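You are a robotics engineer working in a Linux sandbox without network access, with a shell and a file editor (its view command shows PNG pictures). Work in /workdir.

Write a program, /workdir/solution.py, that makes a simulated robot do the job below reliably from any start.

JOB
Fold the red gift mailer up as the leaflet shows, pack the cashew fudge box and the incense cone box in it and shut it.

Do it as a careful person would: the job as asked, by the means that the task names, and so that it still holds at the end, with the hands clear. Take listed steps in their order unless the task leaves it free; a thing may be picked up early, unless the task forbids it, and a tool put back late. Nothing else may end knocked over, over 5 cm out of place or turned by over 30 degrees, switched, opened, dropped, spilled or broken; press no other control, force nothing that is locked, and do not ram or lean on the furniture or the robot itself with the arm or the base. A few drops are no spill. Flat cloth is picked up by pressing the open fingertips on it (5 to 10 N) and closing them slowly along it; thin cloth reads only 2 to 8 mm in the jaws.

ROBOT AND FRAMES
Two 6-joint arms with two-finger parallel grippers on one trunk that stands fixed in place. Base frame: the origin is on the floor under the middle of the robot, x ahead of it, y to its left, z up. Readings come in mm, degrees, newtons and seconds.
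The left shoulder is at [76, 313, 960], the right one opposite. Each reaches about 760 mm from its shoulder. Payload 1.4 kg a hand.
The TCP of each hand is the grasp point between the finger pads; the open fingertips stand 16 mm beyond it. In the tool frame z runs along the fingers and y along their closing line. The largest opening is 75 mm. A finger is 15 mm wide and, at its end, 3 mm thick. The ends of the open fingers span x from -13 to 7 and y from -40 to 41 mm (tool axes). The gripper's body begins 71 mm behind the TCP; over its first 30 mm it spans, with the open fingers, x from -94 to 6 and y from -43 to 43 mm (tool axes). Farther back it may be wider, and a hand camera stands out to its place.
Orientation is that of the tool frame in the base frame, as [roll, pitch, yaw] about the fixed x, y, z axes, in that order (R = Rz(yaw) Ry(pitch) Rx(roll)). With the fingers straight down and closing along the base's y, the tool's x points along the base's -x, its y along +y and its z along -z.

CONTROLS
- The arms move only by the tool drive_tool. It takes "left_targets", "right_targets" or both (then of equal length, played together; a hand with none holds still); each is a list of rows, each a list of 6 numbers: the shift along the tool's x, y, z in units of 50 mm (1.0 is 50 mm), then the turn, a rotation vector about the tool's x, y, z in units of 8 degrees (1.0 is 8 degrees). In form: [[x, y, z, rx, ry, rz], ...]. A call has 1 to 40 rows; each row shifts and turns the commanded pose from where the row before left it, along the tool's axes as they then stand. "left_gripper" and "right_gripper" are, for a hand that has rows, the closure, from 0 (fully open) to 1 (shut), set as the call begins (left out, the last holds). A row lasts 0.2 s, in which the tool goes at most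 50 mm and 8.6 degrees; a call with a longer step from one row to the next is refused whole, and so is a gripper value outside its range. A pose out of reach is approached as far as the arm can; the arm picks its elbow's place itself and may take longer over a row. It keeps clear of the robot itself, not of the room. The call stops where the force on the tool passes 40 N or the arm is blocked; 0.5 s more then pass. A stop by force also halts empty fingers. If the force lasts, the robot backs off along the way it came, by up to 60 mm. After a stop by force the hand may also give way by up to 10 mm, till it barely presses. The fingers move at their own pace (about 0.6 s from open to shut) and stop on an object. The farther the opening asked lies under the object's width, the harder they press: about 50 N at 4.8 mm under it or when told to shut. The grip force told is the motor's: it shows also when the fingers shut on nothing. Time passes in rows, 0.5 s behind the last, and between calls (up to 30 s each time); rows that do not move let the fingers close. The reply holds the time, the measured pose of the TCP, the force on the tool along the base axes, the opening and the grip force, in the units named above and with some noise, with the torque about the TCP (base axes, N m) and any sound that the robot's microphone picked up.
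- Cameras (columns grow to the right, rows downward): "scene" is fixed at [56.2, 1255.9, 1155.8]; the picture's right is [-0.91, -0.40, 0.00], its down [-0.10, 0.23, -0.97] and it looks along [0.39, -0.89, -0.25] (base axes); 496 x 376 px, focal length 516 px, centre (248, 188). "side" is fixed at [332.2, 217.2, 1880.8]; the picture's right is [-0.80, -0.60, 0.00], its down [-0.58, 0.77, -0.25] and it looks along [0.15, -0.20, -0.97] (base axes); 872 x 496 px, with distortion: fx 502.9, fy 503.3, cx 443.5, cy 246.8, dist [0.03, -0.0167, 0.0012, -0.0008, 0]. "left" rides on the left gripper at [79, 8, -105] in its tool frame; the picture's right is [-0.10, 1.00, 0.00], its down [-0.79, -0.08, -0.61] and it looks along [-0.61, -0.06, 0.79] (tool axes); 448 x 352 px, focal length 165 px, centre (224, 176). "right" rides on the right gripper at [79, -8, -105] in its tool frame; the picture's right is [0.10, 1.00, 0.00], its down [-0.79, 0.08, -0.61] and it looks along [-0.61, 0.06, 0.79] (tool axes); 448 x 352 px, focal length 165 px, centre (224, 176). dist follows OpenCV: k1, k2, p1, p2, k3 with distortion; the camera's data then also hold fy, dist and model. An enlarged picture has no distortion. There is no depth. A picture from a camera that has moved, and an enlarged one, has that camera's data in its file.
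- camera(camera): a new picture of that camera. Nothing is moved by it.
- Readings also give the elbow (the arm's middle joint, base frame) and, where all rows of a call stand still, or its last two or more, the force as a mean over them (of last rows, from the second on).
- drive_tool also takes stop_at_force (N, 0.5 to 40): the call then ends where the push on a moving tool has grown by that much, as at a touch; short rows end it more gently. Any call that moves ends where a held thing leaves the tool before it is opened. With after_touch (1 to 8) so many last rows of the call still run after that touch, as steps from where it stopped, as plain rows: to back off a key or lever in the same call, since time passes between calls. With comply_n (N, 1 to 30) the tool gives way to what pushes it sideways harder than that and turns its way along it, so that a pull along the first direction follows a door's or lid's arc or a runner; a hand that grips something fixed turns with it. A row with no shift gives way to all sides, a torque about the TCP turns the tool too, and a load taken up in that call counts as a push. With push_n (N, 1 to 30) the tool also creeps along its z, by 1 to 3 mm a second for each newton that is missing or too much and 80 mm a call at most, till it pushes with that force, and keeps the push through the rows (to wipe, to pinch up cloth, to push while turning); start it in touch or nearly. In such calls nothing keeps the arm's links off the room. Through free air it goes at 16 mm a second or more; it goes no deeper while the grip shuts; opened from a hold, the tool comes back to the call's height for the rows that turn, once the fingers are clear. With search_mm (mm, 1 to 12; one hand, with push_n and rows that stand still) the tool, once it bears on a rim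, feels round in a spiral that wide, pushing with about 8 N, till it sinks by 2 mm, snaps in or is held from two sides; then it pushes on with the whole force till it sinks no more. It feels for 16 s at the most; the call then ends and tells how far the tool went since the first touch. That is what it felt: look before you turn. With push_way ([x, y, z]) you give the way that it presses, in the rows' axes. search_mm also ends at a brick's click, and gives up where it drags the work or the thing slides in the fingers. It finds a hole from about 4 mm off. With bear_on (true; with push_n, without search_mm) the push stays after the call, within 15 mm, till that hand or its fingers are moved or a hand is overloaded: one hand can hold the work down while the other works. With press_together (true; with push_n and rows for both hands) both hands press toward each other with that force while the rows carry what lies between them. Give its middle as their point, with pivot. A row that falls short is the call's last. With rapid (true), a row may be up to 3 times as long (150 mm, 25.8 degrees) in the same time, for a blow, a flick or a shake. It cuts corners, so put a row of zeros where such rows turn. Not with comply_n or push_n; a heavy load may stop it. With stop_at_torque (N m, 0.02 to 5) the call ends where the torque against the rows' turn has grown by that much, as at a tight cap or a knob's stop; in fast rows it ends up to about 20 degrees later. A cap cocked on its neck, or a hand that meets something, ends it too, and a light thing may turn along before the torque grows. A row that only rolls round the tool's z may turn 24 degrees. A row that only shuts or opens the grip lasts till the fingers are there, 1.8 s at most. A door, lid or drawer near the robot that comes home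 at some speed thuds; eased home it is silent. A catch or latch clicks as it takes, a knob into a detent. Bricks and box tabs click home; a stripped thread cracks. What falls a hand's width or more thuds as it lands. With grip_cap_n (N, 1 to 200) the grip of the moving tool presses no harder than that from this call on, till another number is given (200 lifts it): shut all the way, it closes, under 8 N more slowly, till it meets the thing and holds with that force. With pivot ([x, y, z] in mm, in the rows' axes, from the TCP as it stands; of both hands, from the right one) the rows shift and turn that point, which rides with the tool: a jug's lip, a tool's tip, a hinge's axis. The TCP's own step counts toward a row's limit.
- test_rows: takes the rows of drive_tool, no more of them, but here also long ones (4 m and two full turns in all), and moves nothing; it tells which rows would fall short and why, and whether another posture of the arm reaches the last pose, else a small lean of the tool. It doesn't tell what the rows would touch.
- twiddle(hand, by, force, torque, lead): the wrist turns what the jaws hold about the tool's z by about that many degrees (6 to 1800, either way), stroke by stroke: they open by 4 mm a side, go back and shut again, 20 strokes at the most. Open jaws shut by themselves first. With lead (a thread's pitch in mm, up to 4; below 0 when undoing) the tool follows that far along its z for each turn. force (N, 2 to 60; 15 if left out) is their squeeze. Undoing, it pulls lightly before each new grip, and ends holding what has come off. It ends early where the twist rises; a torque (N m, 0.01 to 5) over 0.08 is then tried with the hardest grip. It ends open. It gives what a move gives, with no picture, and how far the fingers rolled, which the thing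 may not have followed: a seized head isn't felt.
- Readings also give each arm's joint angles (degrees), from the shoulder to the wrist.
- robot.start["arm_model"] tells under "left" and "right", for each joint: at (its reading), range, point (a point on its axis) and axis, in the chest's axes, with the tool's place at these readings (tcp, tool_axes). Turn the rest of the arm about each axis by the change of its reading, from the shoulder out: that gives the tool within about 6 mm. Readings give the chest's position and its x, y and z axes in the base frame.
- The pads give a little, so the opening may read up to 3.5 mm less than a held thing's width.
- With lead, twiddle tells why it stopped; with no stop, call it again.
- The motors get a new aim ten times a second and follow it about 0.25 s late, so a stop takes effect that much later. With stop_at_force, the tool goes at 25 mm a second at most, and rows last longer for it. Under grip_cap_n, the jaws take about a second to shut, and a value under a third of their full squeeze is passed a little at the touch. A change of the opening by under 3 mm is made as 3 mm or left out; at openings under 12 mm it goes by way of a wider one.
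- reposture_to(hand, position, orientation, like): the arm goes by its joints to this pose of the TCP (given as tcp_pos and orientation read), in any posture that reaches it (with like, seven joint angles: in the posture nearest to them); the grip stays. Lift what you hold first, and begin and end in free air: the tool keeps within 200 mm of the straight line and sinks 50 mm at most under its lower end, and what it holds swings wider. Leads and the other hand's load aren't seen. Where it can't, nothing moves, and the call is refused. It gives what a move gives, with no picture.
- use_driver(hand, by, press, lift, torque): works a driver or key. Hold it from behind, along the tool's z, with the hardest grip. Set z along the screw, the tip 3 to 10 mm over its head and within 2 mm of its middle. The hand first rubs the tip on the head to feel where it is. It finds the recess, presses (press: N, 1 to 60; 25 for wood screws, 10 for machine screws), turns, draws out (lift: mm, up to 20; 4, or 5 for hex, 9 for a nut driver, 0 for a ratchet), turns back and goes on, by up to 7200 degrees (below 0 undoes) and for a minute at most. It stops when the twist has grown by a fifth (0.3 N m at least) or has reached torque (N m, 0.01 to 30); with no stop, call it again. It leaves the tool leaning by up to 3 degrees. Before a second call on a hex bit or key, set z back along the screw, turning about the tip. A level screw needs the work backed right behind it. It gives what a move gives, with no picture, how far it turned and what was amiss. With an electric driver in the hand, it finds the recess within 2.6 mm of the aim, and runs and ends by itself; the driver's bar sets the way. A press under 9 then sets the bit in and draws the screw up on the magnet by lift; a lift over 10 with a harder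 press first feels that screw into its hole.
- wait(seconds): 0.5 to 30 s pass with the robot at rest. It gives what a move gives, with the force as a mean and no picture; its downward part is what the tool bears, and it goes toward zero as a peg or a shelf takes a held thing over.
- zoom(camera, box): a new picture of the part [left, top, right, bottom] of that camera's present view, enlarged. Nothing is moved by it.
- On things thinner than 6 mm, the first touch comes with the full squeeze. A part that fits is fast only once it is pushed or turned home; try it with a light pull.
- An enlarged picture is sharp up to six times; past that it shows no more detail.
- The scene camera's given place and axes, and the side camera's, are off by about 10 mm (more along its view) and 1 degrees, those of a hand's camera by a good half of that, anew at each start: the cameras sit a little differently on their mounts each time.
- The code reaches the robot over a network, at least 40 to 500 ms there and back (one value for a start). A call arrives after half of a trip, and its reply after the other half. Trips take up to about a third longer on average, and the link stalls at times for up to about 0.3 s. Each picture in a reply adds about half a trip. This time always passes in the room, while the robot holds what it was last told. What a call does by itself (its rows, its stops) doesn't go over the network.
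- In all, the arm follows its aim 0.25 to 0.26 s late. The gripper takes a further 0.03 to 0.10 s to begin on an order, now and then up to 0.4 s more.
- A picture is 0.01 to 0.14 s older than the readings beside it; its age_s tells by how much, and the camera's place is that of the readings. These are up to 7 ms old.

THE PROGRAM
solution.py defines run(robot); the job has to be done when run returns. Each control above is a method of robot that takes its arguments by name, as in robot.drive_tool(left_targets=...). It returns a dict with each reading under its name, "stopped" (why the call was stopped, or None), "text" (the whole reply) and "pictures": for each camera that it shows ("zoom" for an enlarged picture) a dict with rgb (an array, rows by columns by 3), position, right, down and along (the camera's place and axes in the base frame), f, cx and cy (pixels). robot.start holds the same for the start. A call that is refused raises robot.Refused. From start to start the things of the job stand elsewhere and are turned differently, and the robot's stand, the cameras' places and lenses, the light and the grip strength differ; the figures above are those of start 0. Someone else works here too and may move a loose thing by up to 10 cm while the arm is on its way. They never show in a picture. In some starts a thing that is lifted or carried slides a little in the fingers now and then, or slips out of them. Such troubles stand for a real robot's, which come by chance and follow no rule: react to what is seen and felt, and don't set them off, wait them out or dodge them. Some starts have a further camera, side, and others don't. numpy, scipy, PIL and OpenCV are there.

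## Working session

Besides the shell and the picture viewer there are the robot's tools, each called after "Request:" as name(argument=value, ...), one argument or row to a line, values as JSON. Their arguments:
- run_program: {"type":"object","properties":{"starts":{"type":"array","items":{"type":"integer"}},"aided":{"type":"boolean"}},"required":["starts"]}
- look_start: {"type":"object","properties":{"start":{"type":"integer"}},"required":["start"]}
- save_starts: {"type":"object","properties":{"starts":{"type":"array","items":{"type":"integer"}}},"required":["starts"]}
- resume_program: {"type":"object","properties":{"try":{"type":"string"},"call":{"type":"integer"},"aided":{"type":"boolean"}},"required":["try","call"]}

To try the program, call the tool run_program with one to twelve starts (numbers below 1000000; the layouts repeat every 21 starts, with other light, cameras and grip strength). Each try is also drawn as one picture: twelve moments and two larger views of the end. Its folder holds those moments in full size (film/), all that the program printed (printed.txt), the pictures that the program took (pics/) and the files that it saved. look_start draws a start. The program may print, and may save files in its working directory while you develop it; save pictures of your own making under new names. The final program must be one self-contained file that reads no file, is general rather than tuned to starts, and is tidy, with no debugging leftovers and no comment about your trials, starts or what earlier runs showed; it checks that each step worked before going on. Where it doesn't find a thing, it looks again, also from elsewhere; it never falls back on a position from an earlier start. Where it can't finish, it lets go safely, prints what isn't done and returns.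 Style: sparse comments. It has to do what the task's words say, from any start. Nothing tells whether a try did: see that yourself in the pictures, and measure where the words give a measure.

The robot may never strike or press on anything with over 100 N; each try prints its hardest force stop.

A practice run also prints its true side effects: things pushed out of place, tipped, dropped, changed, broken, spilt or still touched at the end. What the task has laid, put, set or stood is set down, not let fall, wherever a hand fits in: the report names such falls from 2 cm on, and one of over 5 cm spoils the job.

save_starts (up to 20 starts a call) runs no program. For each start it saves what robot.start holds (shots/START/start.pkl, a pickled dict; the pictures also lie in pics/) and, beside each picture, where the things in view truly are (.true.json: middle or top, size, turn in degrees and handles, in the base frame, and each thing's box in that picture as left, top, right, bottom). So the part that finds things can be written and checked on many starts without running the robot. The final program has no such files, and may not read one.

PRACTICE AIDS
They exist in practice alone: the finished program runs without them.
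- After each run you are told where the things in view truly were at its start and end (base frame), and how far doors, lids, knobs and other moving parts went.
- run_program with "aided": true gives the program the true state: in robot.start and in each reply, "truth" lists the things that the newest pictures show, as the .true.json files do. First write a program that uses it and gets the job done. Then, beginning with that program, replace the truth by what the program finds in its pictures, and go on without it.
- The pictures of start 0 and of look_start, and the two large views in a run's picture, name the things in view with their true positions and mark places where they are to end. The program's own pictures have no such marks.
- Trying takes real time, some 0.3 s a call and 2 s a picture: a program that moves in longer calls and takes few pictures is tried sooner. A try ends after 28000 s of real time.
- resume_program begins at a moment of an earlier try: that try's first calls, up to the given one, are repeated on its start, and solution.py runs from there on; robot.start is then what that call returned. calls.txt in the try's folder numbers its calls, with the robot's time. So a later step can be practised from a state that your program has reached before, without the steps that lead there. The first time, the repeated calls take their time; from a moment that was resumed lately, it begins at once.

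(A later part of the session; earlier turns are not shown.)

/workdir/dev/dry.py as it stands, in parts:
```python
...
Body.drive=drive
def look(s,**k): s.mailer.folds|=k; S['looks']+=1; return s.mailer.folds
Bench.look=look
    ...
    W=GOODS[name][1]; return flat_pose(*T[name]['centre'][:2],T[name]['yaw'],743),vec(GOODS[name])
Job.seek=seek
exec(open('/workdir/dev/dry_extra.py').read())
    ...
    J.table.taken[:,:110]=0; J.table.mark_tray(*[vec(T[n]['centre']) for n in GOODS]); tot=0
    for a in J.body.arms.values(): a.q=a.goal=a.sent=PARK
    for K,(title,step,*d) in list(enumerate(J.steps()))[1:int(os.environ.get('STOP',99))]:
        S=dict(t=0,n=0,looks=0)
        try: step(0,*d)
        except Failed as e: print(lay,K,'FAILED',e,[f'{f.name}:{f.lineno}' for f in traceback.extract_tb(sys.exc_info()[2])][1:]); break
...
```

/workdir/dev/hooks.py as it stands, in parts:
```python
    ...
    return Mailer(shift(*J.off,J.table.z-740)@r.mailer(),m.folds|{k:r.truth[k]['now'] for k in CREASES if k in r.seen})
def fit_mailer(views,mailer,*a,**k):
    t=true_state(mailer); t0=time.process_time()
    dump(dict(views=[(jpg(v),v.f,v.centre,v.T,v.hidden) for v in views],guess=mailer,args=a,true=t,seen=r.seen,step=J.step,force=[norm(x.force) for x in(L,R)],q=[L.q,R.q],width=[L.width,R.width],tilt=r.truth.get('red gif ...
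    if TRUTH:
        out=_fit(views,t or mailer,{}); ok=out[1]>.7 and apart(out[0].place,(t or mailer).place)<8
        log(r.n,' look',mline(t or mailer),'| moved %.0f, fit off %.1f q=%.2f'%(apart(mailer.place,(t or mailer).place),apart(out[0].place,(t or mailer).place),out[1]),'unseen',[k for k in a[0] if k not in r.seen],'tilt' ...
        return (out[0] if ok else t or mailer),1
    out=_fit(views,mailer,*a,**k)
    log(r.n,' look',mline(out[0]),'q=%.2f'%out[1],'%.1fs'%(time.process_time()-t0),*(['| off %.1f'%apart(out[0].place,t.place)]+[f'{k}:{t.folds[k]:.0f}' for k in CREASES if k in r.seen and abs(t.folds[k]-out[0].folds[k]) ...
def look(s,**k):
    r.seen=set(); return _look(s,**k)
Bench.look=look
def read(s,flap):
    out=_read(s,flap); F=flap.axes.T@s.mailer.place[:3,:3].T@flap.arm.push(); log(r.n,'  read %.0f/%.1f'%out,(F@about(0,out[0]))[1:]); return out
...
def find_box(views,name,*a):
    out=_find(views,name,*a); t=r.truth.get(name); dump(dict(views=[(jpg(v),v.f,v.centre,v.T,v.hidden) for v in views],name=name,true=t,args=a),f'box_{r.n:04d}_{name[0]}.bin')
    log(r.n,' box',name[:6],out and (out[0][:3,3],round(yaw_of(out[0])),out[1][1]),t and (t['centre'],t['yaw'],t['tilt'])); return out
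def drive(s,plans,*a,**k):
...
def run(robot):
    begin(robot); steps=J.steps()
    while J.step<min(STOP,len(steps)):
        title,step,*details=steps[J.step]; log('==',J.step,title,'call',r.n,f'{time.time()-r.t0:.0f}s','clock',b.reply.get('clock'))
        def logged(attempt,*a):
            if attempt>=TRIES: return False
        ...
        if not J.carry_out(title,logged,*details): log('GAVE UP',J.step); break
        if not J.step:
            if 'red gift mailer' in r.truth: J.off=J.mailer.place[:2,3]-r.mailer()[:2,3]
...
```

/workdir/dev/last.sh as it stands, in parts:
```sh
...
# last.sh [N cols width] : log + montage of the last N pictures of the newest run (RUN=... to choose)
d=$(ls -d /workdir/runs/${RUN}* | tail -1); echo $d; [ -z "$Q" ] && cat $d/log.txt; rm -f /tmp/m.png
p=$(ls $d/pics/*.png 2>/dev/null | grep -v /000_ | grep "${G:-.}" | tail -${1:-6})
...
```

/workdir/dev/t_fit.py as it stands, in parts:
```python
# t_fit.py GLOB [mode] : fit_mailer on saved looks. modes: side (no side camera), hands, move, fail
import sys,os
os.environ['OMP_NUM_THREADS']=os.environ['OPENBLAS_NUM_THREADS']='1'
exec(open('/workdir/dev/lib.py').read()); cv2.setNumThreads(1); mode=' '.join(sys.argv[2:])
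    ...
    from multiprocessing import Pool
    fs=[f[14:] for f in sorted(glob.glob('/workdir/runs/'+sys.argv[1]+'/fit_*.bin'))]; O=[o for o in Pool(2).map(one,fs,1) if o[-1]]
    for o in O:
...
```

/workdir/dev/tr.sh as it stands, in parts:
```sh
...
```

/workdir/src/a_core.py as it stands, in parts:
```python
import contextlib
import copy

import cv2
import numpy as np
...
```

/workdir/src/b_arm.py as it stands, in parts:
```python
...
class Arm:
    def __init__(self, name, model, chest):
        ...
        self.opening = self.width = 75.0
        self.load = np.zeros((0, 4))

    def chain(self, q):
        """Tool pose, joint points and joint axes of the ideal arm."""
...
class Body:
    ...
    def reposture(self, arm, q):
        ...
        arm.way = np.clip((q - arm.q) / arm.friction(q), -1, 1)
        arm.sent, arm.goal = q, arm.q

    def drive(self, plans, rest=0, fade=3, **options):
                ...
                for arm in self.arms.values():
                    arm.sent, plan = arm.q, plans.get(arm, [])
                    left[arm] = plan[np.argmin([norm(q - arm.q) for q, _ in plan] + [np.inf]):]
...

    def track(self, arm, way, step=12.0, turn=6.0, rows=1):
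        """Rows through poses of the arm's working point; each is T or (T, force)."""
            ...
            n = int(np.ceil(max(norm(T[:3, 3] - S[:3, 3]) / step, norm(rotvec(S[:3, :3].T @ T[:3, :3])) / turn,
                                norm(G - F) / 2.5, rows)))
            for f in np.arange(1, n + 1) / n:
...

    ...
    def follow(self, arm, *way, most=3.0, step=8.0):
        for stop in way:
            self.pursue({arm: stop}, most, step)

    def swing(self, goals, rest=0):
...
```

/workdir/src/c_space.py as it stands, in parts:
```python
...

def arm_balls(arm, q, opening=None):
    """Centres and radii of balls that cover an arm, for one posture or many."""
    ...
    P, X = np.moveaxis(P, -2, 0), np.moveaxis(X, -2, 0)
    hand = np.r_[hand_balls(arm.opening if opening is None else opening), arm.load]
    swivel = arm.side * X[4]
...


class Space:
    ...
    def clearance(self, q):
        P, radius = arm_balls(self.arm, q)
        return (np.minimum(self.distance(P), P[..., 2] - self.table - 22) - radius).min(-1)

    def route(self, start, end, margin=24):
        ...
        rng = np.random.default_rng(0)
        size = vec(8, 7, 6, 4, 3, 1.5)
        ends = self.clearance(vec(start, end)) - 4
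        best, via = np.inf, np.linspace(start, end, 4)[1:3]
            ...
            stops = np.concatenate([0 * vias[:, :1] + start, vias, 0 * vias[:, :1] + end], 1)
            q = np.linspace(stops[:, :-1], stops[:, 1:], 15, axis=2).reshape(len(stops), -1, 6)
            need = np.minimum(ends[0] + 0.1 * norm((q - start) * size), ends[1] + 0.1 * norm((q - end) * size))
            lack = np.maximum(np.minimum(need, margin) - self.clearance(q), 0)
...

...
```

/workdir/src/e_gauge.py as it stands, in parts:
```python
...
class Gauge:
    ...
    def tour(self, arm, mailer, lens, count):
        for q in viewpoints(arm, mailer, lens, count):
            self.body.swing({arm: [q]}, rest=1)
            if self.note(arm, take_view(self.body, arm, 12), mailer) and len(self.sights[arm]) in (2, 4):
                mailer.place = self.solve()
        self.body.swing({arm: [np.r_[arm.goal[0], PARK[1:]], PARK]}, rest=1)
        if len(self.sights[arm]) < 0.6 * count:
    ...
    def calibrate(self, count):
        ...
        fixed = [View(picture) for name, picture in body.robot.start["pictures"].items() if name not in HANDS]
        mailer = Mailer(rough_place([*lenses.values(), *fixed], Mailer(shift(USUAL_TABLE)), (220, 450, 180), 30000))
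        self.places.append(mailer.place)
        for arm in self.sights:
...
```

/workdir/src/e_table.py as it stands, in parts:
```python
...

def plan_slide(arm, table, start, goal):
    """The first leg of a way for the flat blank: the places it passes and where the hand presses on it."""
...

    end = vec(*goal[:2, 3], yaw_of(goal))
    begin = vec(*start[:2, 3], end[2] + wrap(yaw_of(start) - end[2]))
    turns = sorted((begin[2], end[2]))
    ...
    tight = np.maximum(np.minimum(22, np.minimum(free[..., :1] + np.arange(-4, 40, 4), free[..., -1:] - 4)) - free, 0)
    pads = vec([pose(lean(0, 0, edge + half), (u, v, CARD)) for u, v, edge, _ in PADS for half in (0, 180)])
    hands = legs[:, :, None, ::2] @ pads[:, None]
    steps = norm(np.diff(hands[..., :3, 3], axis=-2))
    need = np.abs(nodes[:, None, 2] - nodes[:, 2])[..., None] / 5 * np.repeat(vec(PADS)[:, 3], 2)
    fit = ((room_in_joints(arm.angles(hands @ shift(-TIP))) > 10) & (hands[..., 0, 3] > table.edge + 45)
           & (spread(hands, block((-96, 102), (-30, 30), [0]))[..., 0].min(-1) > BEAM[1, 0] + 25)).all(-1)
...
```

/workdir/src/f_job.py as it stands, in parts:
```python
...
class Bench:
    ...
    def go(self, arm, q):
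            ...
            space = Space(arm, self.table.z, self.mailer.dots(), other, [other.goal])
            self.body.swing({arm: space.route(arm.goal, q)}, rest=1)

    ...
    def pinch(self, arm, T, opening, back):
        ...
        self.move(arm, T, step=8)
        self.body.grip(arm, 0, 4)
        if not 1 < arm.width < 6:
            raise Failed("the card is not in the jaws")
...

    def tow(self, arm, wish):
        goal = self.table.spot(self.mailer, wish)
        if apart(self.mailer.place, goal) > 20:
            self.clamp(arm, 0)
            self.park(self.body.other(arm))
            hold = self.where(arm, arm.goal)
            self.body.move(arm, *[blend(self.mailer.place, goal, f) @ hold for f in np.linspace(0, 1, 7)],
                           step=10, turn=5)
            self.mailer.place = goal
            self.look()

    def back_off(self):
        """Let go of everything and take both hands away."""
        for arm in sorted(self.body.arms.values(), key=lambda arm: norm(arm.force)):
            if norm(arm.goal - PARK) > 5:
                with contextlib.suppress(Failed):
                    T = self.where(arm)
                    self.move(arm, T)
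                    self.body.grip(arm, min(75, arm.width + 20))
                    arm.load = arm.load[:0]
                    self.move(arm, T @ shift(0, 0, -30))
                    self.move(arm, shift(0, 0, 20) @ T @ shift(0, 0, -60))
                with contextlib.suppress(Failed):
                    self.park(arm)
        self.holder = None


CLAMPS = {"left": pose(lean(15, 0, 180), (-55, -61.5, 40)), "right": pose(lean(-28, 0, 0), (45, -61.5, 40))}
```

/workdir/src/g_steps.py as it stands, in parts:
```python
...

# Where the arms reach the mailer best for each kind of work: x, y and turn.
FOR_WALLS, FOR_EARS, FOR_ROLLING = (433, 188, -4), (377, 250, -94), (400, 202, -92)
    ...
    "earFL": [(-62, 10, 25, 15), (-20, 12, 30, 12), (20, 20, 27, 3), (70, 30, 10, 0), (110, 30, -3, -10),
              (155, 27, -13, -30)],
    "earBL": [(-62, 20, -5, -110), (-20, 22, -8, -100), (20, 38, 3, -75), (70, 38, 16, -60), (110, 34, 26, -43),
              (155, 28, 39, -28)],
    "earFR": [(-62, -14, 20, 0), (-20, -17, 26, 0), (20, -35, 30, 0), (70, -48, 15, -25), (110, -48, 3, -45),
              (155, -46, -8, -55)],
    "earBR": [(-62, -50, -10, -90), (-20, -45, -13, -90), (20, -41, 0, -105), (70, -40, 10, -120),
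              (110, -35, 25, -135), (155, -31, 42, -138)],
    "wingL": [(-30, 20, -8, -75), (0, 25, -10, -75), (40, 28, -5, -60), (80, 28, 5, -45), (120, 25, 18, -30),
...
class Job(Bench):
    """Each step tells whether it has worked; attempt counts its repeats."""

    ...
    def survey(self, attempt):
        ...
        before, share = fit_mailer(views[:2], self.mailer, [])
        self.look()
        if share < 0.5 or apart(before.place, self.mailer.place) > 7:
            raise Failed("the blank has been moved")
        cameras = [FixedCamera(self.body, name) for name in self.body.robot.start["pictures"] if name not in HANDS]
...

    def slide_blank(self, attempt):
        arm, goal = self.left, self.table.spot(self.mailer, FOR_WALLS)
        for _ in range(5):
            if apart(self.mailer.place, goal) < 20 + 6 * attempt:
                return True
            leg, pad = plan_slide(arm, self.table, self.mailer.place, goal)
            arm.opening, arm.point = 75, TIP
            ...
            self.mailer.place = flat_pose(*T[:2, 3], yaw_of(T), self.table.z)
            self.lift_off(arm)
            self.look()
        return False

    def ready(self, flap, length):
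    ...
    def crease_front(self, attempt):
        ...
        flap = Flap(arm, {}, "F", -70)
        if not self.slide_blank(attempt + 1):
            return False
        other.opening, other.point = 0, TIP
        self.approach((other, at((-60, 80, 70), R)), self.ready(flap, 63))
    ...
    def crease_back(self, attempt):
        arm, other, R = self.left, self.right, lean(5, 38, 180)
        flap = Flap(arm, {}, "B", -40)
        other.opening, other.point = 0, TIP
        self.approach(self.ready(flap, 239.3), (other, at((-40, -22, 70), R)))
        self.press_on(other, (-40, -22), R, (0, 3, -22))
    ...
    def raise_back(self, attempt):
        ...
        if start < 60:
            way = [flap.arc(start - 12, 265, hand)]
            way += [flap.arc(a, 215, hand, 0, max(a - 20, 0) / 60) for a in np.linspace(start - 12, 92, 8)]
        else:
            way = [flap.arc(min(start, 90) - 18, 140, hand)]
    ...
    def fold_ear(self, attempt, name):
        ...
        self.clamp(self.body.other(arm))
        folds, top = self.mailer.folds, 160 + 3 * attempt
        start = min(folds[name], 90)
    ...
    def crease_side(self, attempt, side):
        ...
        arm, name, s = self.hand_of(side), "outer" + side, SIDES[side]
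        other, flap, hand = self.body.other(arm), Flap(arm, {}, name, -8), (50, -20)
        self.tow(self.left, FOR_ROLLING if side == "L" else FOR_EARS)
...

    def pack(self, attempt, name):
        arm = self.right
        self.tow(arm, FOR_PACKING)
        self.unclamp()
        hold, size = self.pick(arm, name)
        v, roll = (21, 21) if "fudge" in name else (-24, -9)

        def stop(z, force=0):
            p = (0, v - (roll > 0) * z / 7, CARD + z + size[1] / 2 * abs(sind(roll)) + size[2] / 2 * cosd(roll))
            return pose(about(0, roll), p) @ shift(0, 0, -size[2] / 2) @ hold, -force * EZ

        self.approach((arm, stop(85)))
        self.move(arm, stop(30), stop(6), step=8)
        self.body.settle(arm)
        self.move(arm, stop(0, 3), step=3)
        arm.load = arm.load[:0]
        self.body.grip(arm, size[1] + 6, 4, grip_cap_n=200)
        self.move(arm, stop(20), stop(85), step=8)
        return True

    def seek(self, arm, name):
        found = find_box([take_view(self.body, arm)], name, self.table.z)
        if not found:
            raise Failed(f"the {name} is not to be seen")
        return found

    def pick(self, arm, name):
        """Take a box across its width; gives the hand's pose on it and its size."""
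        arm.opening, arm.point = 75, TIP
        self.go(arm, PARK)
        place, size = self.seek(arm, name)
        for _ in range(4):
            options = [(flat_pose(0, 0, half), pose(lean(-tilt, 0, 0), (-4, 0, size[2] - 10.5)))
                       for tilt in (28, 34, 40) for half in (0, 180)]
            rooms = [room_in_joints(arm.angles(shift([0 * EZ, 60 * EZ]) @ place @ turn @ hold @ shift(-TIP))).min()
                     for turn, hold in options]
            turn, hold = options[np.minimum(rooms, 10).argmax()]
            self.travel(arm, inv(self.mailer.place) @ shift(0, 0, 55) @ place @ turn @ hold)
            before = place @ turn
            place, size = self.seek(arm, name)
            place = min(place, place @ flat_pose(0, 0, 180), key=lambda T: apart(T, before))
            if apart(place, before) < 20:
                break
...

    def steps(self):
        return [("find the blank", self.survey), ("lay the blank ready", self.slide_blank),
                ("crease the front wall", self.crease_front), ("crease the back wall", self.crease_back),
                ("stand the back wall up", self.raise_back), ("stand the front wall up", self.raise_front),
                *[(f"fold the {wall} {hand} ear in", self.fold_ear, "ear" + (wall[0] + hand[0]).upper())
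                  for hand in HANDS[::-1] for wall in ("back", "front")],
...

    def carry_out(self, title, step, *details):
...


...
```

```bash
cd /workdir && cat > /tmp/e.py <<'E'
exec(open('/workdir/dev/ed.py').read())
ed('''        mailer = Mailer(rough_place([*lenses.values(), *fixed], Mailer(shift(USUAL_TABLE)), (220, 450, 180), 30000))
''','''        guesses = [Mailer(rough_place([view], Mailer(shift(USUAL_TABLE)), (220, 450, 180), 30000))
                   for view in (*fixed[::-1], *lenses.values())]
        mailer = max(guesses, key=lambda guess: sum(
            locate_camera(copy.copy(view), guess) is not None for view in lenses.values()))
''')
ed('        self.load = np.zeros((0, 4))\n','        self.load = np.zeros((0, 4))\n        self.adrift = True\n')
ed('arm.sent, arm.goal = q, arm.q','arm.sent, arm.goal, arm.adrift = q, arm.q, False')
ed('arm.sent, plan = arm.q, plans.get(arm, [])','arm.sent, arm.adrift, plan = arm.q, True, plans.get(arm, [])')
redef('swing','''
    def swing(self, arm, *stops):
        """Move by the joints through the stops, slowing down toward the last."""
        stops = vec([arm.goal, *stops])
        way = np.r_[0, np.abs(np.diff(stops, axis=0)).max(1).cumsum()]
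        left = np.r_[0, 0.6, 2, 4.3, 7.4, np.arange(11.4, way[-1], 5)]
        rows = np.transpose([np.interp(way[-1] - left[left <= way[-1]][::-1], way, q) for q in stops.T])
        self.drive({arm: [(q, np.zeros(3)) for q in rows]})
''')
ed('self.body.swing({arm: [q]}, rest=1)','self.body.swing(arm, q)')
ed('self.body.swing({arm: [np.r_[arm.goal[0], PARK[1:]], PARK]}, rest=1)','self.body.swing(arm, np.r_[arm.goal[0], PARK[1:]], PARK)')
ed('self.body.swing({arm: space.route(arm.goal, q)}, rest=1)','self.body.swing(arm, *space.route(arm.goal, q))')
redef('pursue','XXDEL'); ed('XXDEL\n\n','')
ed('''        for stop in way:
            self.pursue({arm: stop}, most, step)
''','''        """Move from stop to stop, adding up to the force most for what the arm has trailed."""
        for stop in way:
            self.drive({arm: self.track(arm, [stop], step)}, fade=25)
            limit = most * norm(arm.lever(arm.q, arm.point)) / STIFFNESS + 0.3
            arm.bias = np.clip(arm.bias + 0.6 * (arm.goal - arm.q), -limit, limit)
''')
ed('def track(self, arm, way, step=12.0, turn=6.0, rows=1):','def track(self, arm, way, step=12.0, turn=6.0):')
ed('norm(G - F) / 2.5, rows)))','norm(G - F) / 2.5, 1)))')
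ed('''        self.go(arm, PARK)

    def travel''','''        self.go(arm, PARK)
        if arm.adrift:
            self.body.reposture(arm, PARK)

    def travel''')
ed('''        self.body.grip(arm, 0, 4)
''','''        self.body.grip(arm, 0, 4, grip_cap_n=200)
''')
redef('tow','''
    def tow(self, arm, wish):
        """Slide the mailer by its front wall to a free place near the wished one."""
        goal = self.table.spot(self.mailer, wish)
        for _ in range(2):
            start = self.mailer.place
            if apart(start, goal) < 20:
                return
            self.clamp(arm, 0)
            self.park(self.body.other(arm))
            start, hold = self.mailer.place, self.where(arm, arm.goal)
            ways = [[pose(blend(start, goal, f)[:3, :3], blend(start, goal, f + lead * f * (1 - f))[:3, 3])
                     for f in np.linspace(0, 1, 9)] for lead in (0, 1.2, -1.2)]
            way = min(ways, key=lambda way: sum(self.table.lack(Mailer(T, self.mailer.folds)) for T in way))
            self.body.move(arm, *(way @ hold), step=10, turn=5)
            self.mailer.place = goal
            self.look()
            if norm((self.where(arm) - hold)[:3, 3]) > 12 or arm.width < 1:
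                self.unclamp()
''')
redef('spot','''
    def lack(self, mailer, steps=np.zeros(3)):
        """How far the mailer, shifted by steps, comes too near to other things or to the edge."""
        rim = on_panels(mailer.poses(), RIM_PANEL, RIM)
        feet = carry(mailer.place, block((-75, 75), (-61.5, 61.5), [0])) + steps
        return (np.maximum(18 - self.room(rim[rim[:, 2] < self.z + 32] + steps), 0)
                + np.maximum(self.edge + 10 - feet[..., 0].min(-1), 0))

    def spot(self, mailer, wish):
        """The free place nearest to the wished one."""
        place = flat_pose(*wish, self.z)
        steps = block(range(-30, 90, 3), range(-60, 120, 3), [0])
        return shift(steps[(norm(steps) + 8 * self.lack(Mailer(place, mailer.folds), steps[:, None])).argmin()]) @ place
''')
ed('''            start = self.mailer.place
            if apart(start, goal) < 20:''','''            if apart(self.mailer.place, goal) < 20:''')
redef('back_off','''
    def back_off(self):
        """Let go of everything and take both hands away."""
        for arm in sorted(self.body.arms.values(), key=lambda arm: (arm is self.holder, norm(arm.force))):
            with contextlib.suppress(Failed):
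                if norm(arm.goal - PARK) > 5:
                    T = self.where(arm)
                    self.move(arm, T)
                    arm.load = arm.load[:0]
                    self.body.grip(arm, min(75, arm.width + 14))
                    self.move(arm, T @ shift(0, 0, -30))
                    self.move(arm, shift(0, 0, 20) @ T @ shift(0, 0, -60))
            with contextlib.suppress(Failed):
                self.park(arm)
        self.holder = None
''')
ed('''def plan_slide(arm, table, start, goal):''','''def plan_slide(arm, table, mailer, goal):''')
ed('''    end = vec(*goal[:2, 3], yaw_of(goal))
''','''    start, spots = mailer.place, vec(PADS[:4] if mailer.folds["F"] > 5 else PADS)
    end = vec(*goal[:2, 3], yaw_of(goal))
''')
ed('for u, v, edge, _ in PADS for half','for u, v, edge, _ in spots for half'); ed('np.repeat(vec(PADS)[:, 3], 2)','np.repeat(spots[:, 3], 2)')
ed('''    def slide_blank(self, attempt):''','''    def slide_blank(self, attempt, within=20):''')
ed('''< 20 + 6 * attempt:
                return True
            leg, pad = plan_slide(arm, self.table, self.mailer.place, goal)''','''< within + 6 * attempt:
                return
            leg, pad = plan_slide(arm, self.table, self.mailer, goal)''')
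ed('''            self.look()
        return False
''','''            self.look()
        raise Failed("the blank does not come to its place")
''')
ed('''        if not self.slide_blank(attempt + 1):
            return False
''','''        self.slide_blank(attempt, 40)
''')
ed('''        flap = Flap(arm, {}, "B", -40)
''','''        flap = Flap(arm, {}, "B", -40)
        self.slide_blank(attempt, 45)
''')
ed('''            way = [flap.arc(start - 12, 265, hand)]
            way += [flap.arc(a, 215, hand, 0, max(a - 20, 0) / 60) for a in np.linspace(start - 12, 92, 8)]
''','''            self.slide_blank(attempt, 50)
            angles = np.linspace(max(start - 12, 7), 92, 8)
            way = [flap.arc(angles[0], 265, hand)] + [flap.arc(a, 215, hand, 0, max(a - 20, 0) / 60) for a in angles]
''')
import re
f='/workdir/src/g_steps.py'; s=open(f).read()
s=re.sub(r'        return self\.look\(.*\n','',s); s=re.sub(r'        folds = self\.look\(.*\n.*\n','',s); open(f,'w').write(s)
ed('Flap(arm, {}, name, -8), (50, -20)','Flap(arm, {}, name, -13), (50, -20)')
ed('folds, top = self.mailer.folds, 160 + 3 * attempt','folds, top = self.mailer.folds, LEANS[name][-1][0] + 4 * attempt')
ed('(155, 27, -13, -30)','(160, 27, -13, -30)'); ed('(155, 28, 39, -28)','(160, 28, 39, -28)'); ed('(155, -46, -8, -55)','(160, -46, -8, -55)'); ed('(155, -31, 42, -138)','(148, -31, 40, -138)')
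redef('pack','''
    def pack(self, attempt, name):
        arm = self.right
        self.tow(arm, FOR_PACKING)
        self.unclamp()
        if attempt and self.packed(name):
            return
        v, roll = (21, 21) if "fudge" in name else (-24, -9)

        def berth(size, z):
            middle = (0, v - (roll > 0) * z / 7, CARD + z + size[1] / 2 * abs(sind(roll)) + size[2] / 2 * cosd(roll))
            return self.mailer.place @ pose(about(0, roll), middle) @ shift(0, 0, -size[2] / 2)

        place, size, hold = self.pick(arm, name, berth)
        try:
            self.body.move(arm, shift(0, 0, 45) @ place @ hold)
            self.approach((arm, inv(self.mailer.place) @ berth(size, 85) @ hold))
            self.check_hold(arm, size)
        except Failed:
            self.check_hold(arm, size)
            self.travel(arm, inv(self.mailer.place) @ shift(0, 0, 45) @ place @ hold)
            self.set_down(arm, size, lambda z: shift(0, 0, z) @ place @ hold)
            raise
        self.set_down(arm, size, lambda z: berth(size, z) @ hold)
        if not self.packed(name):
            raise Failed("the box is not in the mailer")

    def packed(self, name):
        arm = self.right
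        arm.opening, arm.point = 75, TIP
        self.travel(arm, pose(lean(-24, 0, 0), (-10, -12, 100)))
        found = find_box([take_view(self.body, arm)], name, self.table.z) or self.seek(arm, name)
        return (np.abs(carry(inv(self.mailer.place), found[0][:3, 3])[:2]) < (75, 55)).all()

    def check_hold(self, arm, size):
        if abs(arm.width - size[1]) > 7:
            raise Failed("the box is not in the jaws")

    def set_down(self, arm, size, above):
        self.body.move(arm, above(30), above(6), step=8)
        self.body.settle(arm)
        self.body.move(arm, (above(0), -3 * EZ), step=3)
        arm.load = arm.load[:0]
        self.body.grip(arm, size[1] + 6, 4, grip_cap_n=200)
        self.body.move(arm, above(20), above(85), step=8)
''')
redef('seek','''
    def seek(self, arm, name):
        for turn in (0, 35, -30):
            self.go(arm, PARK + (turn, 0, 0, 0, 0, 0))
            found = (find_box([take_view(self.body, arm)], name, self.table.z)
                     or spot_box(self.overviews()[::-1] + [take_view(self.body, self.left)], name, self.table.z))
            if found:
                return found
        raise Failed("the box is not to be seen")

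    def best_hold(self, arm, place, size, berth):
        """The box's place, turned end for end if that suits, and the hand's pose on it."""
        card = cKDTree(self.mailer.dots())
        options = []
        for half, tilt, roll in block((0, 180), (28, 22, 34, 40, 12), (0, -9, 9)):
            turned, hold = place @ flat_pose(0, 0, half), pose(lean(-tilt, roll, 0), (-4, 0, size[2] - 10.5))
            poses = vec(turned, shift(0, 0, 55) @ turned, berth(size, 0), berth(size, 85)) @ hold
            short = max(2 - room_in_joints(arm.angles(poses @ shift(-TIP))).min(), 0)
            cost = crowding(arm, poses[:2], card, self.table.z, []).sum() + 300 * short + abs(tilt - 27) + 25 * abs(roll)
            options.append((cost, turned, hold))
        return min(options, key=lambda option: option[0])[1:]
''')
redef('pick','''
    def pick(self, arm, name, berth):
        """Take a box across its width; gives its place, its size and the hand's pose on it."""
        arm.opening, arm.point = 75, TIP
        place, size = self.seek(arm, name)
        for _ in range(5):
            before, hold = self.best_hold(arm, place, size, berth)
            self.travel(arm, inv(self.mailer.place) @ shift(0, 0, 45) @ before @ hold)
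            place, size = find_box([take_view(self.body, arm)], name, self.table.z) or self.seek(arm, name)
            place = min(place, place @ flat_pose(0, 0, 180), key=lambda T: apart(T, before))
            if apart(shift(0, 0, 45) @ place @ hold, arm.tool() @ shift(TIP)) < 25:
                break
        else:
            raise Failed("the box is not where it was seen")
        for z in (25, 0):
            self.body.move(arm, shift(0, 0, z) @ place @ hold, step=8)
            self.body.settle(arm)
        self.body.grip(arm, 0, 7, grip_cap_n=12)
        self.check_hold(arm, size)
        balls = block(np.linspace(-0.4, 0.4, 5), (-0.27, 0.27), (0.25, 0.75)) * size
        arm.load = np.c_[carry(shift(TIP) @ inv(hold), balls), [12] * len(balls)]
        return place, size, hold
''')
ed('''        self.lift_off(arm)

    def steps''','''        self.lift_off(arm)
        self.park(arm)

    def steps''')
redef('steps','''
    def steps(self):
        """Title, action, the folds that should result, and the good and the bearable angle of the first."""
        yield "find the blank", self.survey
        yield "lay the blank ready", self.slide_blank
        yield "crease the front wall", self.crease_front, {"F": 19}, (11, 9)
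        yield "crease the back wall", self.crease_back, {"B": 25}, (15, 12)
        yield "stand the back wall up", self.raise_back, {"B": 93, "earBL": -37, "earBR": -37}, (89, 80)
        yield "stand the front wall up", self.raise_front, {"F": 88, "earFL": -20, "earFR": -20}, (84, 76)
        for hand, side in (("right", "R"), ("left", "L")):
            for wall, name in (("back", "earB" + side), ("front", "earF" + side)):
                yield f"fold the {wall} {hand} ear in", partial(self.fold_ear, name=name), {name: 86}, (72, 60)
        for hand, side in (("right", "R"), ("left", "L")):
            yield f"fold the {hand} wall up", partial(self.crease_side, side=side), {"outer" + side: 41}, (28, 20)
            yield (f"lock the {hand} wall", partial(self.roll_side, side=side),
                   {"outer" + side: 90, "top" + side: 80, "inner" + side: 99}, (82, 80))
        for name in GOODS:
            yield "pack the " + name, partial(self.pack, name=name)
        for hand, side in (("left", "L"), ("right", "R")):
            yield f"fold the {hand} wing", partial(self.fold_wing, side=side), {"wing" + side: 92}, (86, 78)
        yield "fold the tuck flap", self.fold_tuck, {"tuck": 39}, (28, 22)
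        yield "shut the lid", self.shut_lid, {"lid": 90, "tuck": 89}, (86, 84)
''')
redef('carry_out','''
    def carry_out(self, title, action, folds=(), least=()):
        def done(attempt):
            self.look(*folds)
            return folds and self.mailer.folds[next(iter(folds))] > np.interp(attempt, (0, 2), least)

        for attempt in range(ATTEMPTS):
            try:
                if attempt:
                    self.back_off()
                    if action != self.survey and done(attempt - 1):
                        return True
                action(attempt)
                self.mailer.folds.update(folds)
                if not folds or done(attempt):
                    return True
            except (Failed, self.body.robot.Refused) as trouble:
                print(f"{title}: {trouble}")
        return False
''')
ed('steps = job.steps()','steps = list(job.steps())')
ed('import copy\n','import copy\nfrom functools import partial\n')
ed('# Where the arms reach','ATTEMPTS = 5\n\n# Where the arms reach')
ed('"""Each step tells whether it has worked; attempt counts its repeats."""','"""The steps of the leaflet; attempt counts the repeats of each."""')
s=open('/workdir/dev/dry.py').read()
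s=s.replace("def look(s,**k): s.mailer.folds|=k; S['looks']+=1; return s.mailer.folds","def look(s,*k): S['looks']+=1").replace("try: step(0,*d)","try: step(0); J.mailer.folds.update(d[0] if d else {})")
s=s.replace("Job.seek=seek","find_box=lambda v,name,z:seek(0,0,name); take_view=lambda *a:0; _p=Job.packed; Job.packed=lambda s,n:_p(s,n) or 1").replace("a.q=a.goal=a.sent=PARK","a.q=a.goal=a.sent=PARK; a.adrift=False")
open('/workdir/dev/dry.py','w').write(s)
E
python3 /tmp/e.py; (python3 dev/dry.py 0 1 2 3 4 5 6 7 8 9 > /tmp/d1.txt 2>&1 &  python3 dev/dry.py 10 11 12 13 14 15 16 17 18 19 > /tmp/d2.txt 2>&1; wait); cat /tmp/d1.txt /tmp/d2.txt > /tmp/d.txt; grep -c total /tmp/d.txt; grep -A12 Trace /tmp/d.txt; grep "FAILED\|room=(-\|room=(0\|beam\|table" /tmp/d.txt | cut -c1-170; awk '$2>=14&&$2<20' /tmp/d.txt | grep "(-" | cut -c1-150
```

```text
20
0 7 fold the front right ear in [377. 250.] table=(9,cam,fold_ear) card=(0,rf2,F,fold_ear)
1 7 fold the front right ear in [410. 250.] table=(9,cam,fold_ear) card=(0,rf2,F,fold_ear)
1 14 FAILED a place is beyond the right arm's reach ['pack:1650', '<lambda>:30', 'packed:1656', 'travel:1268']
2 7 fold the front right ear in [377. 256.] table=(9,cam,fold_ear) card=(1,rf2,F,fold_ear)
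3 7 fold the front right ear in [377. 250.] table=(9,cam,fold_ear) card=(0,rf2,F,fold_ear)
4 7 fold the front right ear in [377. 250.] table=(9,cam,fold_ear) card=(0,rf2,F,fold_ear)
5 7 fold the front right ear in [377. 250.] table=(9,cam,fold_ear) card=(0,rf2,F,fold_ear)
6 7 fold the front right ear in [377. 250.] table=(9,cam,fold_ear) card=(0,rf2,F,fold_ear)
7 7 fold the front right ear in [377. 289.] table=(9,cam,fold_ear) card=(2,rf2,F,fold_ear)
8 7 fold the front right ear in [377. 250.] table=(9,cam,fold_ear) card=(0,rf2,F,fold_ear)
9 7 fold the front right ear in [377. 250.] table=(9,cam,fold_ear) card=(0,rf2,F,fold_ear)
10 7 fold the front right ear in [377. 250.] table=(9,cam,fold_ear) card=(0,rf2,F,fold_ear)
11 7 fold the front right ear in [377. 250.] table=(9,cam,fold_ear) card=(0,rf2,F,fold_ear)
12 7 fold the front right ear in [377. 250.] table=(9,cam,fold_ear) card=(0,rf2,F,fold_ear)
13 7 fold the front right ear in [377. 250.] table=(9,cam,fold_ear) card=(0,rf2,F,fold_ear)
14 7 fold the front right ear in [392. 274.] table=(9,cam,fold_ear) card=(1,rf2,F,fold_ear)
15 7 fold the front right ear in [377. 250.] table=(9,cam,fold_ear) card=(0,rf2,F,fold_ear)
16 7 fold the front right ear in [377. 250.] table=(9,cam,fold_ear) card=(0,rf2,F,fold_ear)
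17 7 fold the front right ear in [377. 250.] table=(9,cam,fold_ear) card=(0,rf2,F,fold_ear)
18 1 FAILED a move is beyond the left arm's reach ['slide_blank:1423', 'lift_off:1289', 'move:1247', 'move:363', 'track:359']
19 7 fold the front right ear in [377. 250.] table=(9,cam,fold_ear) card=(0,rf2,F,fold_ear)
0 15 pack the incense cone box [396. 135.] room=(3,r4,seek) card=(-3,rf3,tuck,travel)
2 15 pack the incense cone box [375. 135.] card=(-3,rf3,tuck,travel)
3 15 pack the incense cone box [375. 135.] room=(2,r6,travel) card=(-3,rf3,tuck,travel)
4 15 pack the incense cone box [375. 135.] card=(-3,rf3,tuck,travel)
5 15 pack the incense cone box [399. 135.] room=(3,r4,seek) card=(-3,rf3,tuck,travel)
6 15 pack the incense cone box [375. 135.] card=(-3,rf3,tuck,travel)
7 14 pack the cashew fudge box [375. 171.] room=(3,r6,travel) card=(-11,rf3,tuck,travel)
7 15 pack the incense cone box [375. 171.] room=(3,r4,seek) card=(-3,rf3,tuck,travel)
8 15 pack the incense cone box [375. 135.] room=(2,r4,travel) card=(-3,rf3,tuck,travel)
9 15 pack the incense cone box [375. 135.] card=(-3,rf3,tuck,travel)
10 15 pack the incense cone box [375. 135.] room=(2,r4,travel) card=(-3,rf3,tuck,travel)
11 15 pack the incense cone box [375. 135.] room=(2,r3,travel) card=(-3,rf3,tuck,travel)
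12 15 pack the incense cone box [375. 135.] card=(-3,rf3,tuck,travel)
13 15 pack the incense cone box [375. 135.] card=(-3,rf3,tuck,travel)
15 15 pack the incense cone box [375. 135.] card=(-3,rf3,tuck,travel)
16 15 pack the incense cone box [375. 135.] card=(-3,rf3,tuck,travel)
17 15 pack the incense cone box [375. 135.] card=(-3,rf3,tuck,travel)
19 15 pack the incense cone box [375. 135.] card=(-3,rf3,tuck,travel)
```

```bash
cd /workdir && cat > /tmp/e.py <<'E'
exec(open('/workdir/dev/ed.py').read())
ed('''        arm.opening, arm.point = 75, TIP
        self.travel(arm, pose(lean(-24, 0, 0), (-10, -12, 100)))''','''        arm.opening, arm.point = 50, TIP
        self.travel(arm, pose(lean(-33, 3, 0), (0, -22, 92)))''')
ed('''    hands = legs[:, :, None, ::2] @ pads[:, None]
    steps = norm(np.diff(hands[..., :3, 3], axis=-2))
''','''    hands = legs[:, :, None, ::2] @ pads[:, None]
    steps = norm(np.diff(hands[..., :3, 3], axis=-2))
    hands = np.concatenate([hands, shift(0, 0, 50) @ hands[..., ::5, :, :]], -3)
''')
ed('''            self.lift_off(arm)
            self.look()''','''            self.lift_off(arm, up=65)
            self.look()''')
s=open('/workdir/dev/hooks.py').read()
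a=s.index('def fit_mailer'); b=s.index('def read(')
s=s[:a]+'''def fit_mailer(views,mailer,*a,**k):
    t=J.step and true_state(mailer) or None; t0=time.process_time()
    dump(dict(views=[(jpg(v),v.f,v.centre,v.T,v.hidden) for v in views],guess=mailer,args=a,true=t,seen=r.seen,step=J.step,force=[norm(x.force) for x in(L,R)],q=[L.q,R.q],width=[L.width,R.width],tilt=r.truth.get('red gift mailer')),f'fit_{r.n:04d}.bin')
    m,q=_fit(views,mailer,*a,**k)
    bad=[f'{k}:{m.folds[k]:.0f}/{t.folds[k]:.0f}' for k in CREASES if k in r.seen and abs(t.folds[k]-m.folds[k])>(4 if k in 'FB' else 8)] if t else []
    if t and apart(m.place,t.place)>8: bad.append('off%.0f'%apart(m.place,t.place))
    if t and r.truth['red gift mailer']['tilt']>1: bad.append('tilt%d'%r.truth['red gift mailer']['tilt'])
    log(r.n,' look %.0f,%.0f,%.0f'%(*m.place[:2,3],yaw_of(m.place)),'d%.0f q%.0f'%(apart(mailer.place,m.place),100*q),*[f'{k}={(t or m).folds[k]:.0f}' for k in CREASES if k in a[0] or a[0] and k in 'FB' and 5<J.step<14],*['VIS']*bool(bad),*bad)
    return m,q
def look(s,*a):
    r.seen=set(); return _look(s,*a)
Bench.look=look
'''+s[b:]
s=s.replace("steps=J.steps()","steps=list(J.steps()); globals()['ATTEMPTS']=TRIES")
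a=s.index('        def logged'); b=s.index("        if not J.step:")
s=s[:a]+"        if not J.carry_out(title,step,*details): log('GAVE UP',J.step); break\n"+s[b:]
s=s.replace("import sys\n","import sys,builtins\ndef print(*a,**k):\n    if 'file' not in k: log(r.n,'  FAILED',*a)\n    builtins.print(*a,**k)\n_bo=Bench.back_off\ndef back_off(s): log(r.n,'  BACKOFF'); _bo(s)\nBench.back_off=back_off\n")
s=s.replace("out and (out[0][:3,3],round(yaw_of(out[0])),out[1][1]),t and (t['centre'],t['yaw'],t['tilt']))","out and '%.0f,%.0f,%.0f w%d'%(*(out[0][:2,3]-J.off),yaw_of(out[0]),out[1][1]),t and 'true %.0f,%.0f,%.0f,%.0f t%d'%(*t['centre'],t['yaw']%180,t['tilt']))")
open('/workdir/dev/hooks.py','w').write(s)
E
python3 /tmp/e.py; (python3 dev/dry.py 1 7 > /tmp/d1.txt 2>&1 &  python3 dev/dry.py 18 14 > /tmp/d2.txt 2>&1; wait); cat /tmp/d1.txt /tmp/d2.txt | awk '$2>=14||/FAIL/||$2==1'; cat > dev/sum.py <<'E'
# sum.py RUNGLOB [from to] : compact logs
import sys,glob,re
a,b=(list(map(int,sys.argv[2:]))+[0,0])[:2]
for d in sorted(glob.glob('/workdir/runs/'+sys.argv[1]+'*')):
    out=[d[14:]+':']; k=-1
    for l in open(d+'/log.txt'):
        w=l.split()
        if w[0]=='==': k=int(w[1]); out.append(('\n' if a<=k<b else '')+f'#{k}'); continue
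        if a<=k<b: out.append('| '+' '.join(w).replace('[ ','[').replace('. ',' ')[:150])
        elif 'look' in w[:2] and (len(w)>5 or int(w[4][1:])<62 or k>1 and int(w[3][1:])>30): out.append(' '.join((w[3:5] if int(w[4][1:])<62 or int(w[3][1:])>30 else [])+w[5:]).replace('ear',''))
        elif re.search('FAILED|GAVE|END|!!|BACKOFF',l): out.append('<'+' '.join(w)[:110]+'>')
    print(*out)
E
python3 dev/mk.py 'TRIES=2'
```

```text
1 14 pack the cashew fudge box [435. 135.] card=(4,rf2,lid,set_down)
1 15 pack the incense cone box [435. 135.] room=(2,r4,travel) card=(-5,rj5,tuck,set_down)
1 17 fold the right wing [415. 200.] card=(4,lj5,tuck,pinch)
1 total 794s
7 14 pack the cashew fudge box [375. 171.] room=(3,r6,travel) card=(-11,rf3,tuck,travel)
7 15 pack the incense cone box [375. 171.] room=(2,r4,seek) card=(2,rj5,tuck,set_down)
7 17 fold the right wing [415. 200.] room=(2,l4,travel) card=(4,lj5,tuck,pinch)
7 total 791s
18 14 pack the cashew fudge box [375. 135.] card=(4,rf2,lid,set_down)
18 15 pack the incense cone box [375. 135.] card=(-1,rj5,tuck,set_down)
18 17 fold the right wing [415. 200.] room=(2,l4,travel) card=(4,lj5,tuck,pinch)
18 total 824s
14 14 pack the cashew fudge box [384. 144.] card=(3,rf2,lid,set_down)
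14 15 pack the incense cone box [384. 144.] room=(2,r4,seek) card=(1,rj5,tuck,set_down)
14 17 fold the right wing [415. 200.] room=(2,l4,travel) card=(4,lj5,tuck,pinch)
14 total 768s
```

```bash
cd /workdir && cat > /tmp/e.py <<'E'
exec(open('/workdir/dev/ed.py').read())
redef('best_hold','''
    def best_hold(self, arm, place, size, berth):
        """How to face a box, end for end or a little from its side, and the hand's pose on it."""
        card, options = cKDTree(self.mailer.dots()), []
        for half, tilt, roll in block((0, 180), (28, 22, 34, 40, 12), (0, -9, 9)):
            turn, hold = pose(about(2, half) @ about(0, roll)), pose(lean(-tilt, 0, 0), (-4, 0, size[2] - 10.5))
            poses = vec(place @ turn, shift(0, 0, 50) @ place @ turn, berth(size, 0), berth(size, 85)) @ hold
            short = max(2 - room_in_joints(arm.angles(poses @ shift(-TIP))).min(), 0)
            cost = crowding(arm, poses[:2], card, self.table.z, []).sum() + 300 * short + abs(tilt - 27) + 25 * abs(roll)
            options.append((cost, turn, hold))
        return min(options, key=lambda option: option[0])[1:]
''')
ed('''            before, hold = self.best_hold(arm, place, size, berth)
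            self.travel(arm, inv(self.mailer.place) @ shift(0, 0, 45) @ before @ hold)
''','''            before, (turn, hold) = place, self.best_hold(arm, place, size, berth)
            self.travel(arm, inv(self.mailer.place) @ shift(0, 0, 45) @ place @ turn @ hold)
''')
ed('''            if apart(shift(0, 0, 45) @ place @ hold, arm.tool() @ shift(TIP)) < 25:
                break
        else:
            raise Failed("the box is not where it was seen")
''','''            if apart(place, before) < 25:
                break
        else:
            raise Failed("the box is not where it was seen")
        place = place @ turn
''')
E
python3 /tmp/e.py; SET='
_bh=Job.best_hold
def bh(*a):
    t,h=_bh(*a); print(rotvec(t[:3,:3]),atand(h[0,2],-h[2,2])); return t,h
Job.best_hold=bh' STOP=16 python3 dev/dry.py 7 | tail -6; python3 dev/mk.py 'TRIES=2'
```

```text
7 13 lock the left wall [400. 202.] card=(-8,lj5,tuck,roll_side)
[0. 0. 0.] -22.0
7 14 pack the cashew fudge box [375. 171.] room=(3,r6,travel) card=(-11,rf3,tuck,travel)
[0. 0. 0.] -28.0
7 15 pack the incense cone box [375. 171.] room=(2,r4,seek) card=(2,rj5,tuck,set_down)
7 total 619s
```

```bash
cd /workdir && python3 - <<'E'
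exec(open('/workdir/dev/ed.py').read())
ed('def arm_balls(arm, q, opening=None):','def arm_balls(arm, q):')
ed('hand_balls(arm.opening if opening is None else opening)','hand_balls(arm.width if len(arm.load) else arm.opening)')
E
SET='
_ro=Space.route
def ro(s,a,b):
    w=_ro(s,a,b)
    if K==14: print(a.round(),b.round(),s.clearance(np.concatenate([np.linspace(p,q,8) for p,q in zip([a]+w,w)])).round().astype(int),S.get("card"))
    return w
Space.route=ro' STOP=15 python3 dev/dry.py 7 | tail -9
```

```text
7 12 fold the left wall up [400. 202.] card=(0,lf2,tuck,crease_side)
7 13 lock the left wall [400. 202.] card=(-8,lj5,tuck,roll_side)
[ -7.  -1. 133.  22.  86.  -8.] [  0. -25. 110.  72.  90.   0.] [27 31 28 27 28 30 41 43 43 43 36 38 39 41 44 48 48 53 52 60 68 75 81 90] (7, 'rf2', 'F', 'clamp')
[63. 37. 88. 26. 91.  3.] [  0. -25. 110.  72.  90.   0.] [ 27  42  40  34  44  51  53  60  60  91 111  91  90 110 144 143 143 143 142 140 138 137 134 132] (7, 'rf2', 'F', 'clamp')
[  0. -25. 110.  72.  90.   0.] [ 42.  36.  96.  34. 108.  51.] [132 134 137 139 140 142 143 144 144 144 144 141 136 130 124 108 108  90  74  59  44  34  20  10] (7, 'rf2', 'F', 'clamp')
[ 42.  36.  96.  34. 108.  51.] [ 62.  66.  32.  58. 110.  -6.] [ 11  60  92  93 143 144 143 139 139 139 139 140 140 140 140 141 141 144 142 135 101 107   6   8] (3, 'rf3', 'wingR', 'pick')
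[ 62.  66.  32.  58. 110.  -6.] [59. 48. 69. 28. 93. -1.] [ 8  8 10 10 10 16 16 16 16 16 16 16 21 21 21 21 21 22 20 21 23 23 23 23] (1, 'rplate', 'tuck', 'travel')
7 14 pack the cashew fudge box [375. 171.] room=(2,r3,travel) arms=(12,f2,j5,travel) card=(1,rplate,tuck,travel)
7 total 576s
```

```bash
cd /workdir && python3 - <<'E'
exec(open('/workdir/dev/ed.py').read())
ed('''            q = np.linspace(stops[:, :-1], stops[:, 1:], 15, axis=2).reshape(len(stops), -1, 6)
''','''            q = (stops[:, :-1, None] + parts * np.diff(stops, axis=1)[:, :, None]).reshape(len(stops), -1, 6)
''')
ed('''        size = vec(8, 7, 6, 4, 3, 1.5)
''','''        size, parts = vec(8, 7, 6, 4, 3, 1.5), sind(np.linspace(4, 86, 19)[:, None]) ** 2
''')
ed('''        return (np.minimum(self.distance(P), P[..., 2] - self.table - 22) - radius).min(-1)
''','''        height = P[..., 2] - self.table
        room = (np.minimum(self.distance(P), height - 22) - radius).min(-1)
        return np.minimum(room, 24 + (130 - height[..., -1]) / 12) if len(self.arm.load) else room
''')
ed('''            middle = (0, v - (roll > 0) * z / 7, CARD''','''            aside = np.interp(z, (0, 80, 90), (v, v - 12 * (roll > 0), -50))
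            middle = (0, aside, CARD''')
ed('inv(self.mailer.place) @ berth(size, 85) @ hold','inv(self.mailer.place) @ berth(size, 90) @ hold')
ed('berth(size, 0), berth(size, 85)','berth(size, 0), berth(size, 80), berth(size, 90)')
ed('''            self.travel(arm, inv(self.mailer.place) @ shift(0, 0, 45) @ place @ hold)
            self.set_down(arm, size, lambda z: shift(0, 0, z) @ place @ hold)''','''            self.travel(arm, inv(self.mailer.place) @ shift(0, 0, 45) @ place @ hold)
            self.set_down(arm, size, lambda z: shift(0, 0, z / 2) @ place @ hold)''')
ed('self.body.move(arm, above(30), above(6), step=8)','self.body.move(arm, above(80), above(6), step=8)')
ed('self.body.move(arm, above(20), above(85), step=8)','self.body.move(arm, above(80), above(90), step=9)')
ed('pose(lean(-33, 3, 0), (0, -22, 92))','pose(lean(-33, 8, 0), (0, -40, 92))')
E
for l in 7 1; do STOP=16 python3 dev/dry.py $l | tail -3 & done; wait; python3 dev/mk.py 'TRIES=2'
```

```text
7 14 pack the cashew fudge box [375. 171.] arms=(-33,f1,j5,set_down) card=(-20,rmotor,tuck,travel)
7 15 FAILED no free way for the right arm ['pack:1646', 'approach:1279', 'travel:1272', 'go:1259', 'route:568']
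7 total 578s
1 13 lock the left wall [406. 202.] card=(-8,lj5,tuck,roll_side)
1 14 FAILED no free way for the right arm ['pack:1646', 'approach:1279', 'travel:1272', 'go:1259', 'route:568']
1 total 538s
```

```bash
cd /workdir && SET='
_ro=Space.route
def ro(s,a,b):
    if K>=14: print(a.round(),b.round(),s.clearance(vec(a,b)))
    w=_ro(s,a,b)
    if K>=14: print(*s.clearance(np.concatenate([np.linspace(p,q,8) for p,q in zip([a]+w,w)])).round().astype(int))
    return w
Space.route=ro' SHOW=14 EYE='(-.2,-.1,1)' STOP=15 python3 dev/dry.py 7 | tail -8
```

```text
[  0. -25. 110.  72.  90.   0.] [ 44.  33. 102.  27. 113.  52.] [131.8   3.9]
132 134 137 139 140 142 143 143 143 143 138 132 126 120 114 103 103 86 65 58 38 27 15 4
[ 44.  33. 102.  27. 113.  52.] [ 68.  57.  50.  45. 113.  -2.] [ -6.1 -38. ]
-6 -6 -6 -6 -6 -6 -5 -5 -5 -6 -6 -14 -14 -17 -25 -22 -22 -12 -14 -6 -2 -5 -27 -38
[ 68.  57.  50.  45. 113.  -2.] [63. 49. 69. 29. 99.  0.] [-38.    5.1]
-38 -38 -38 -38 -30 -30 -30 -30 -30 -24 -24 -24 -24 -14 -14 -14 -14 -5 -5 0 5 5 5 5
7 14 pack the cashew fudge box [375. 171.] arms=(-33,f1,j5,set_down) card=(-20,rmotor,tuck,travel)
7 total 578s
```

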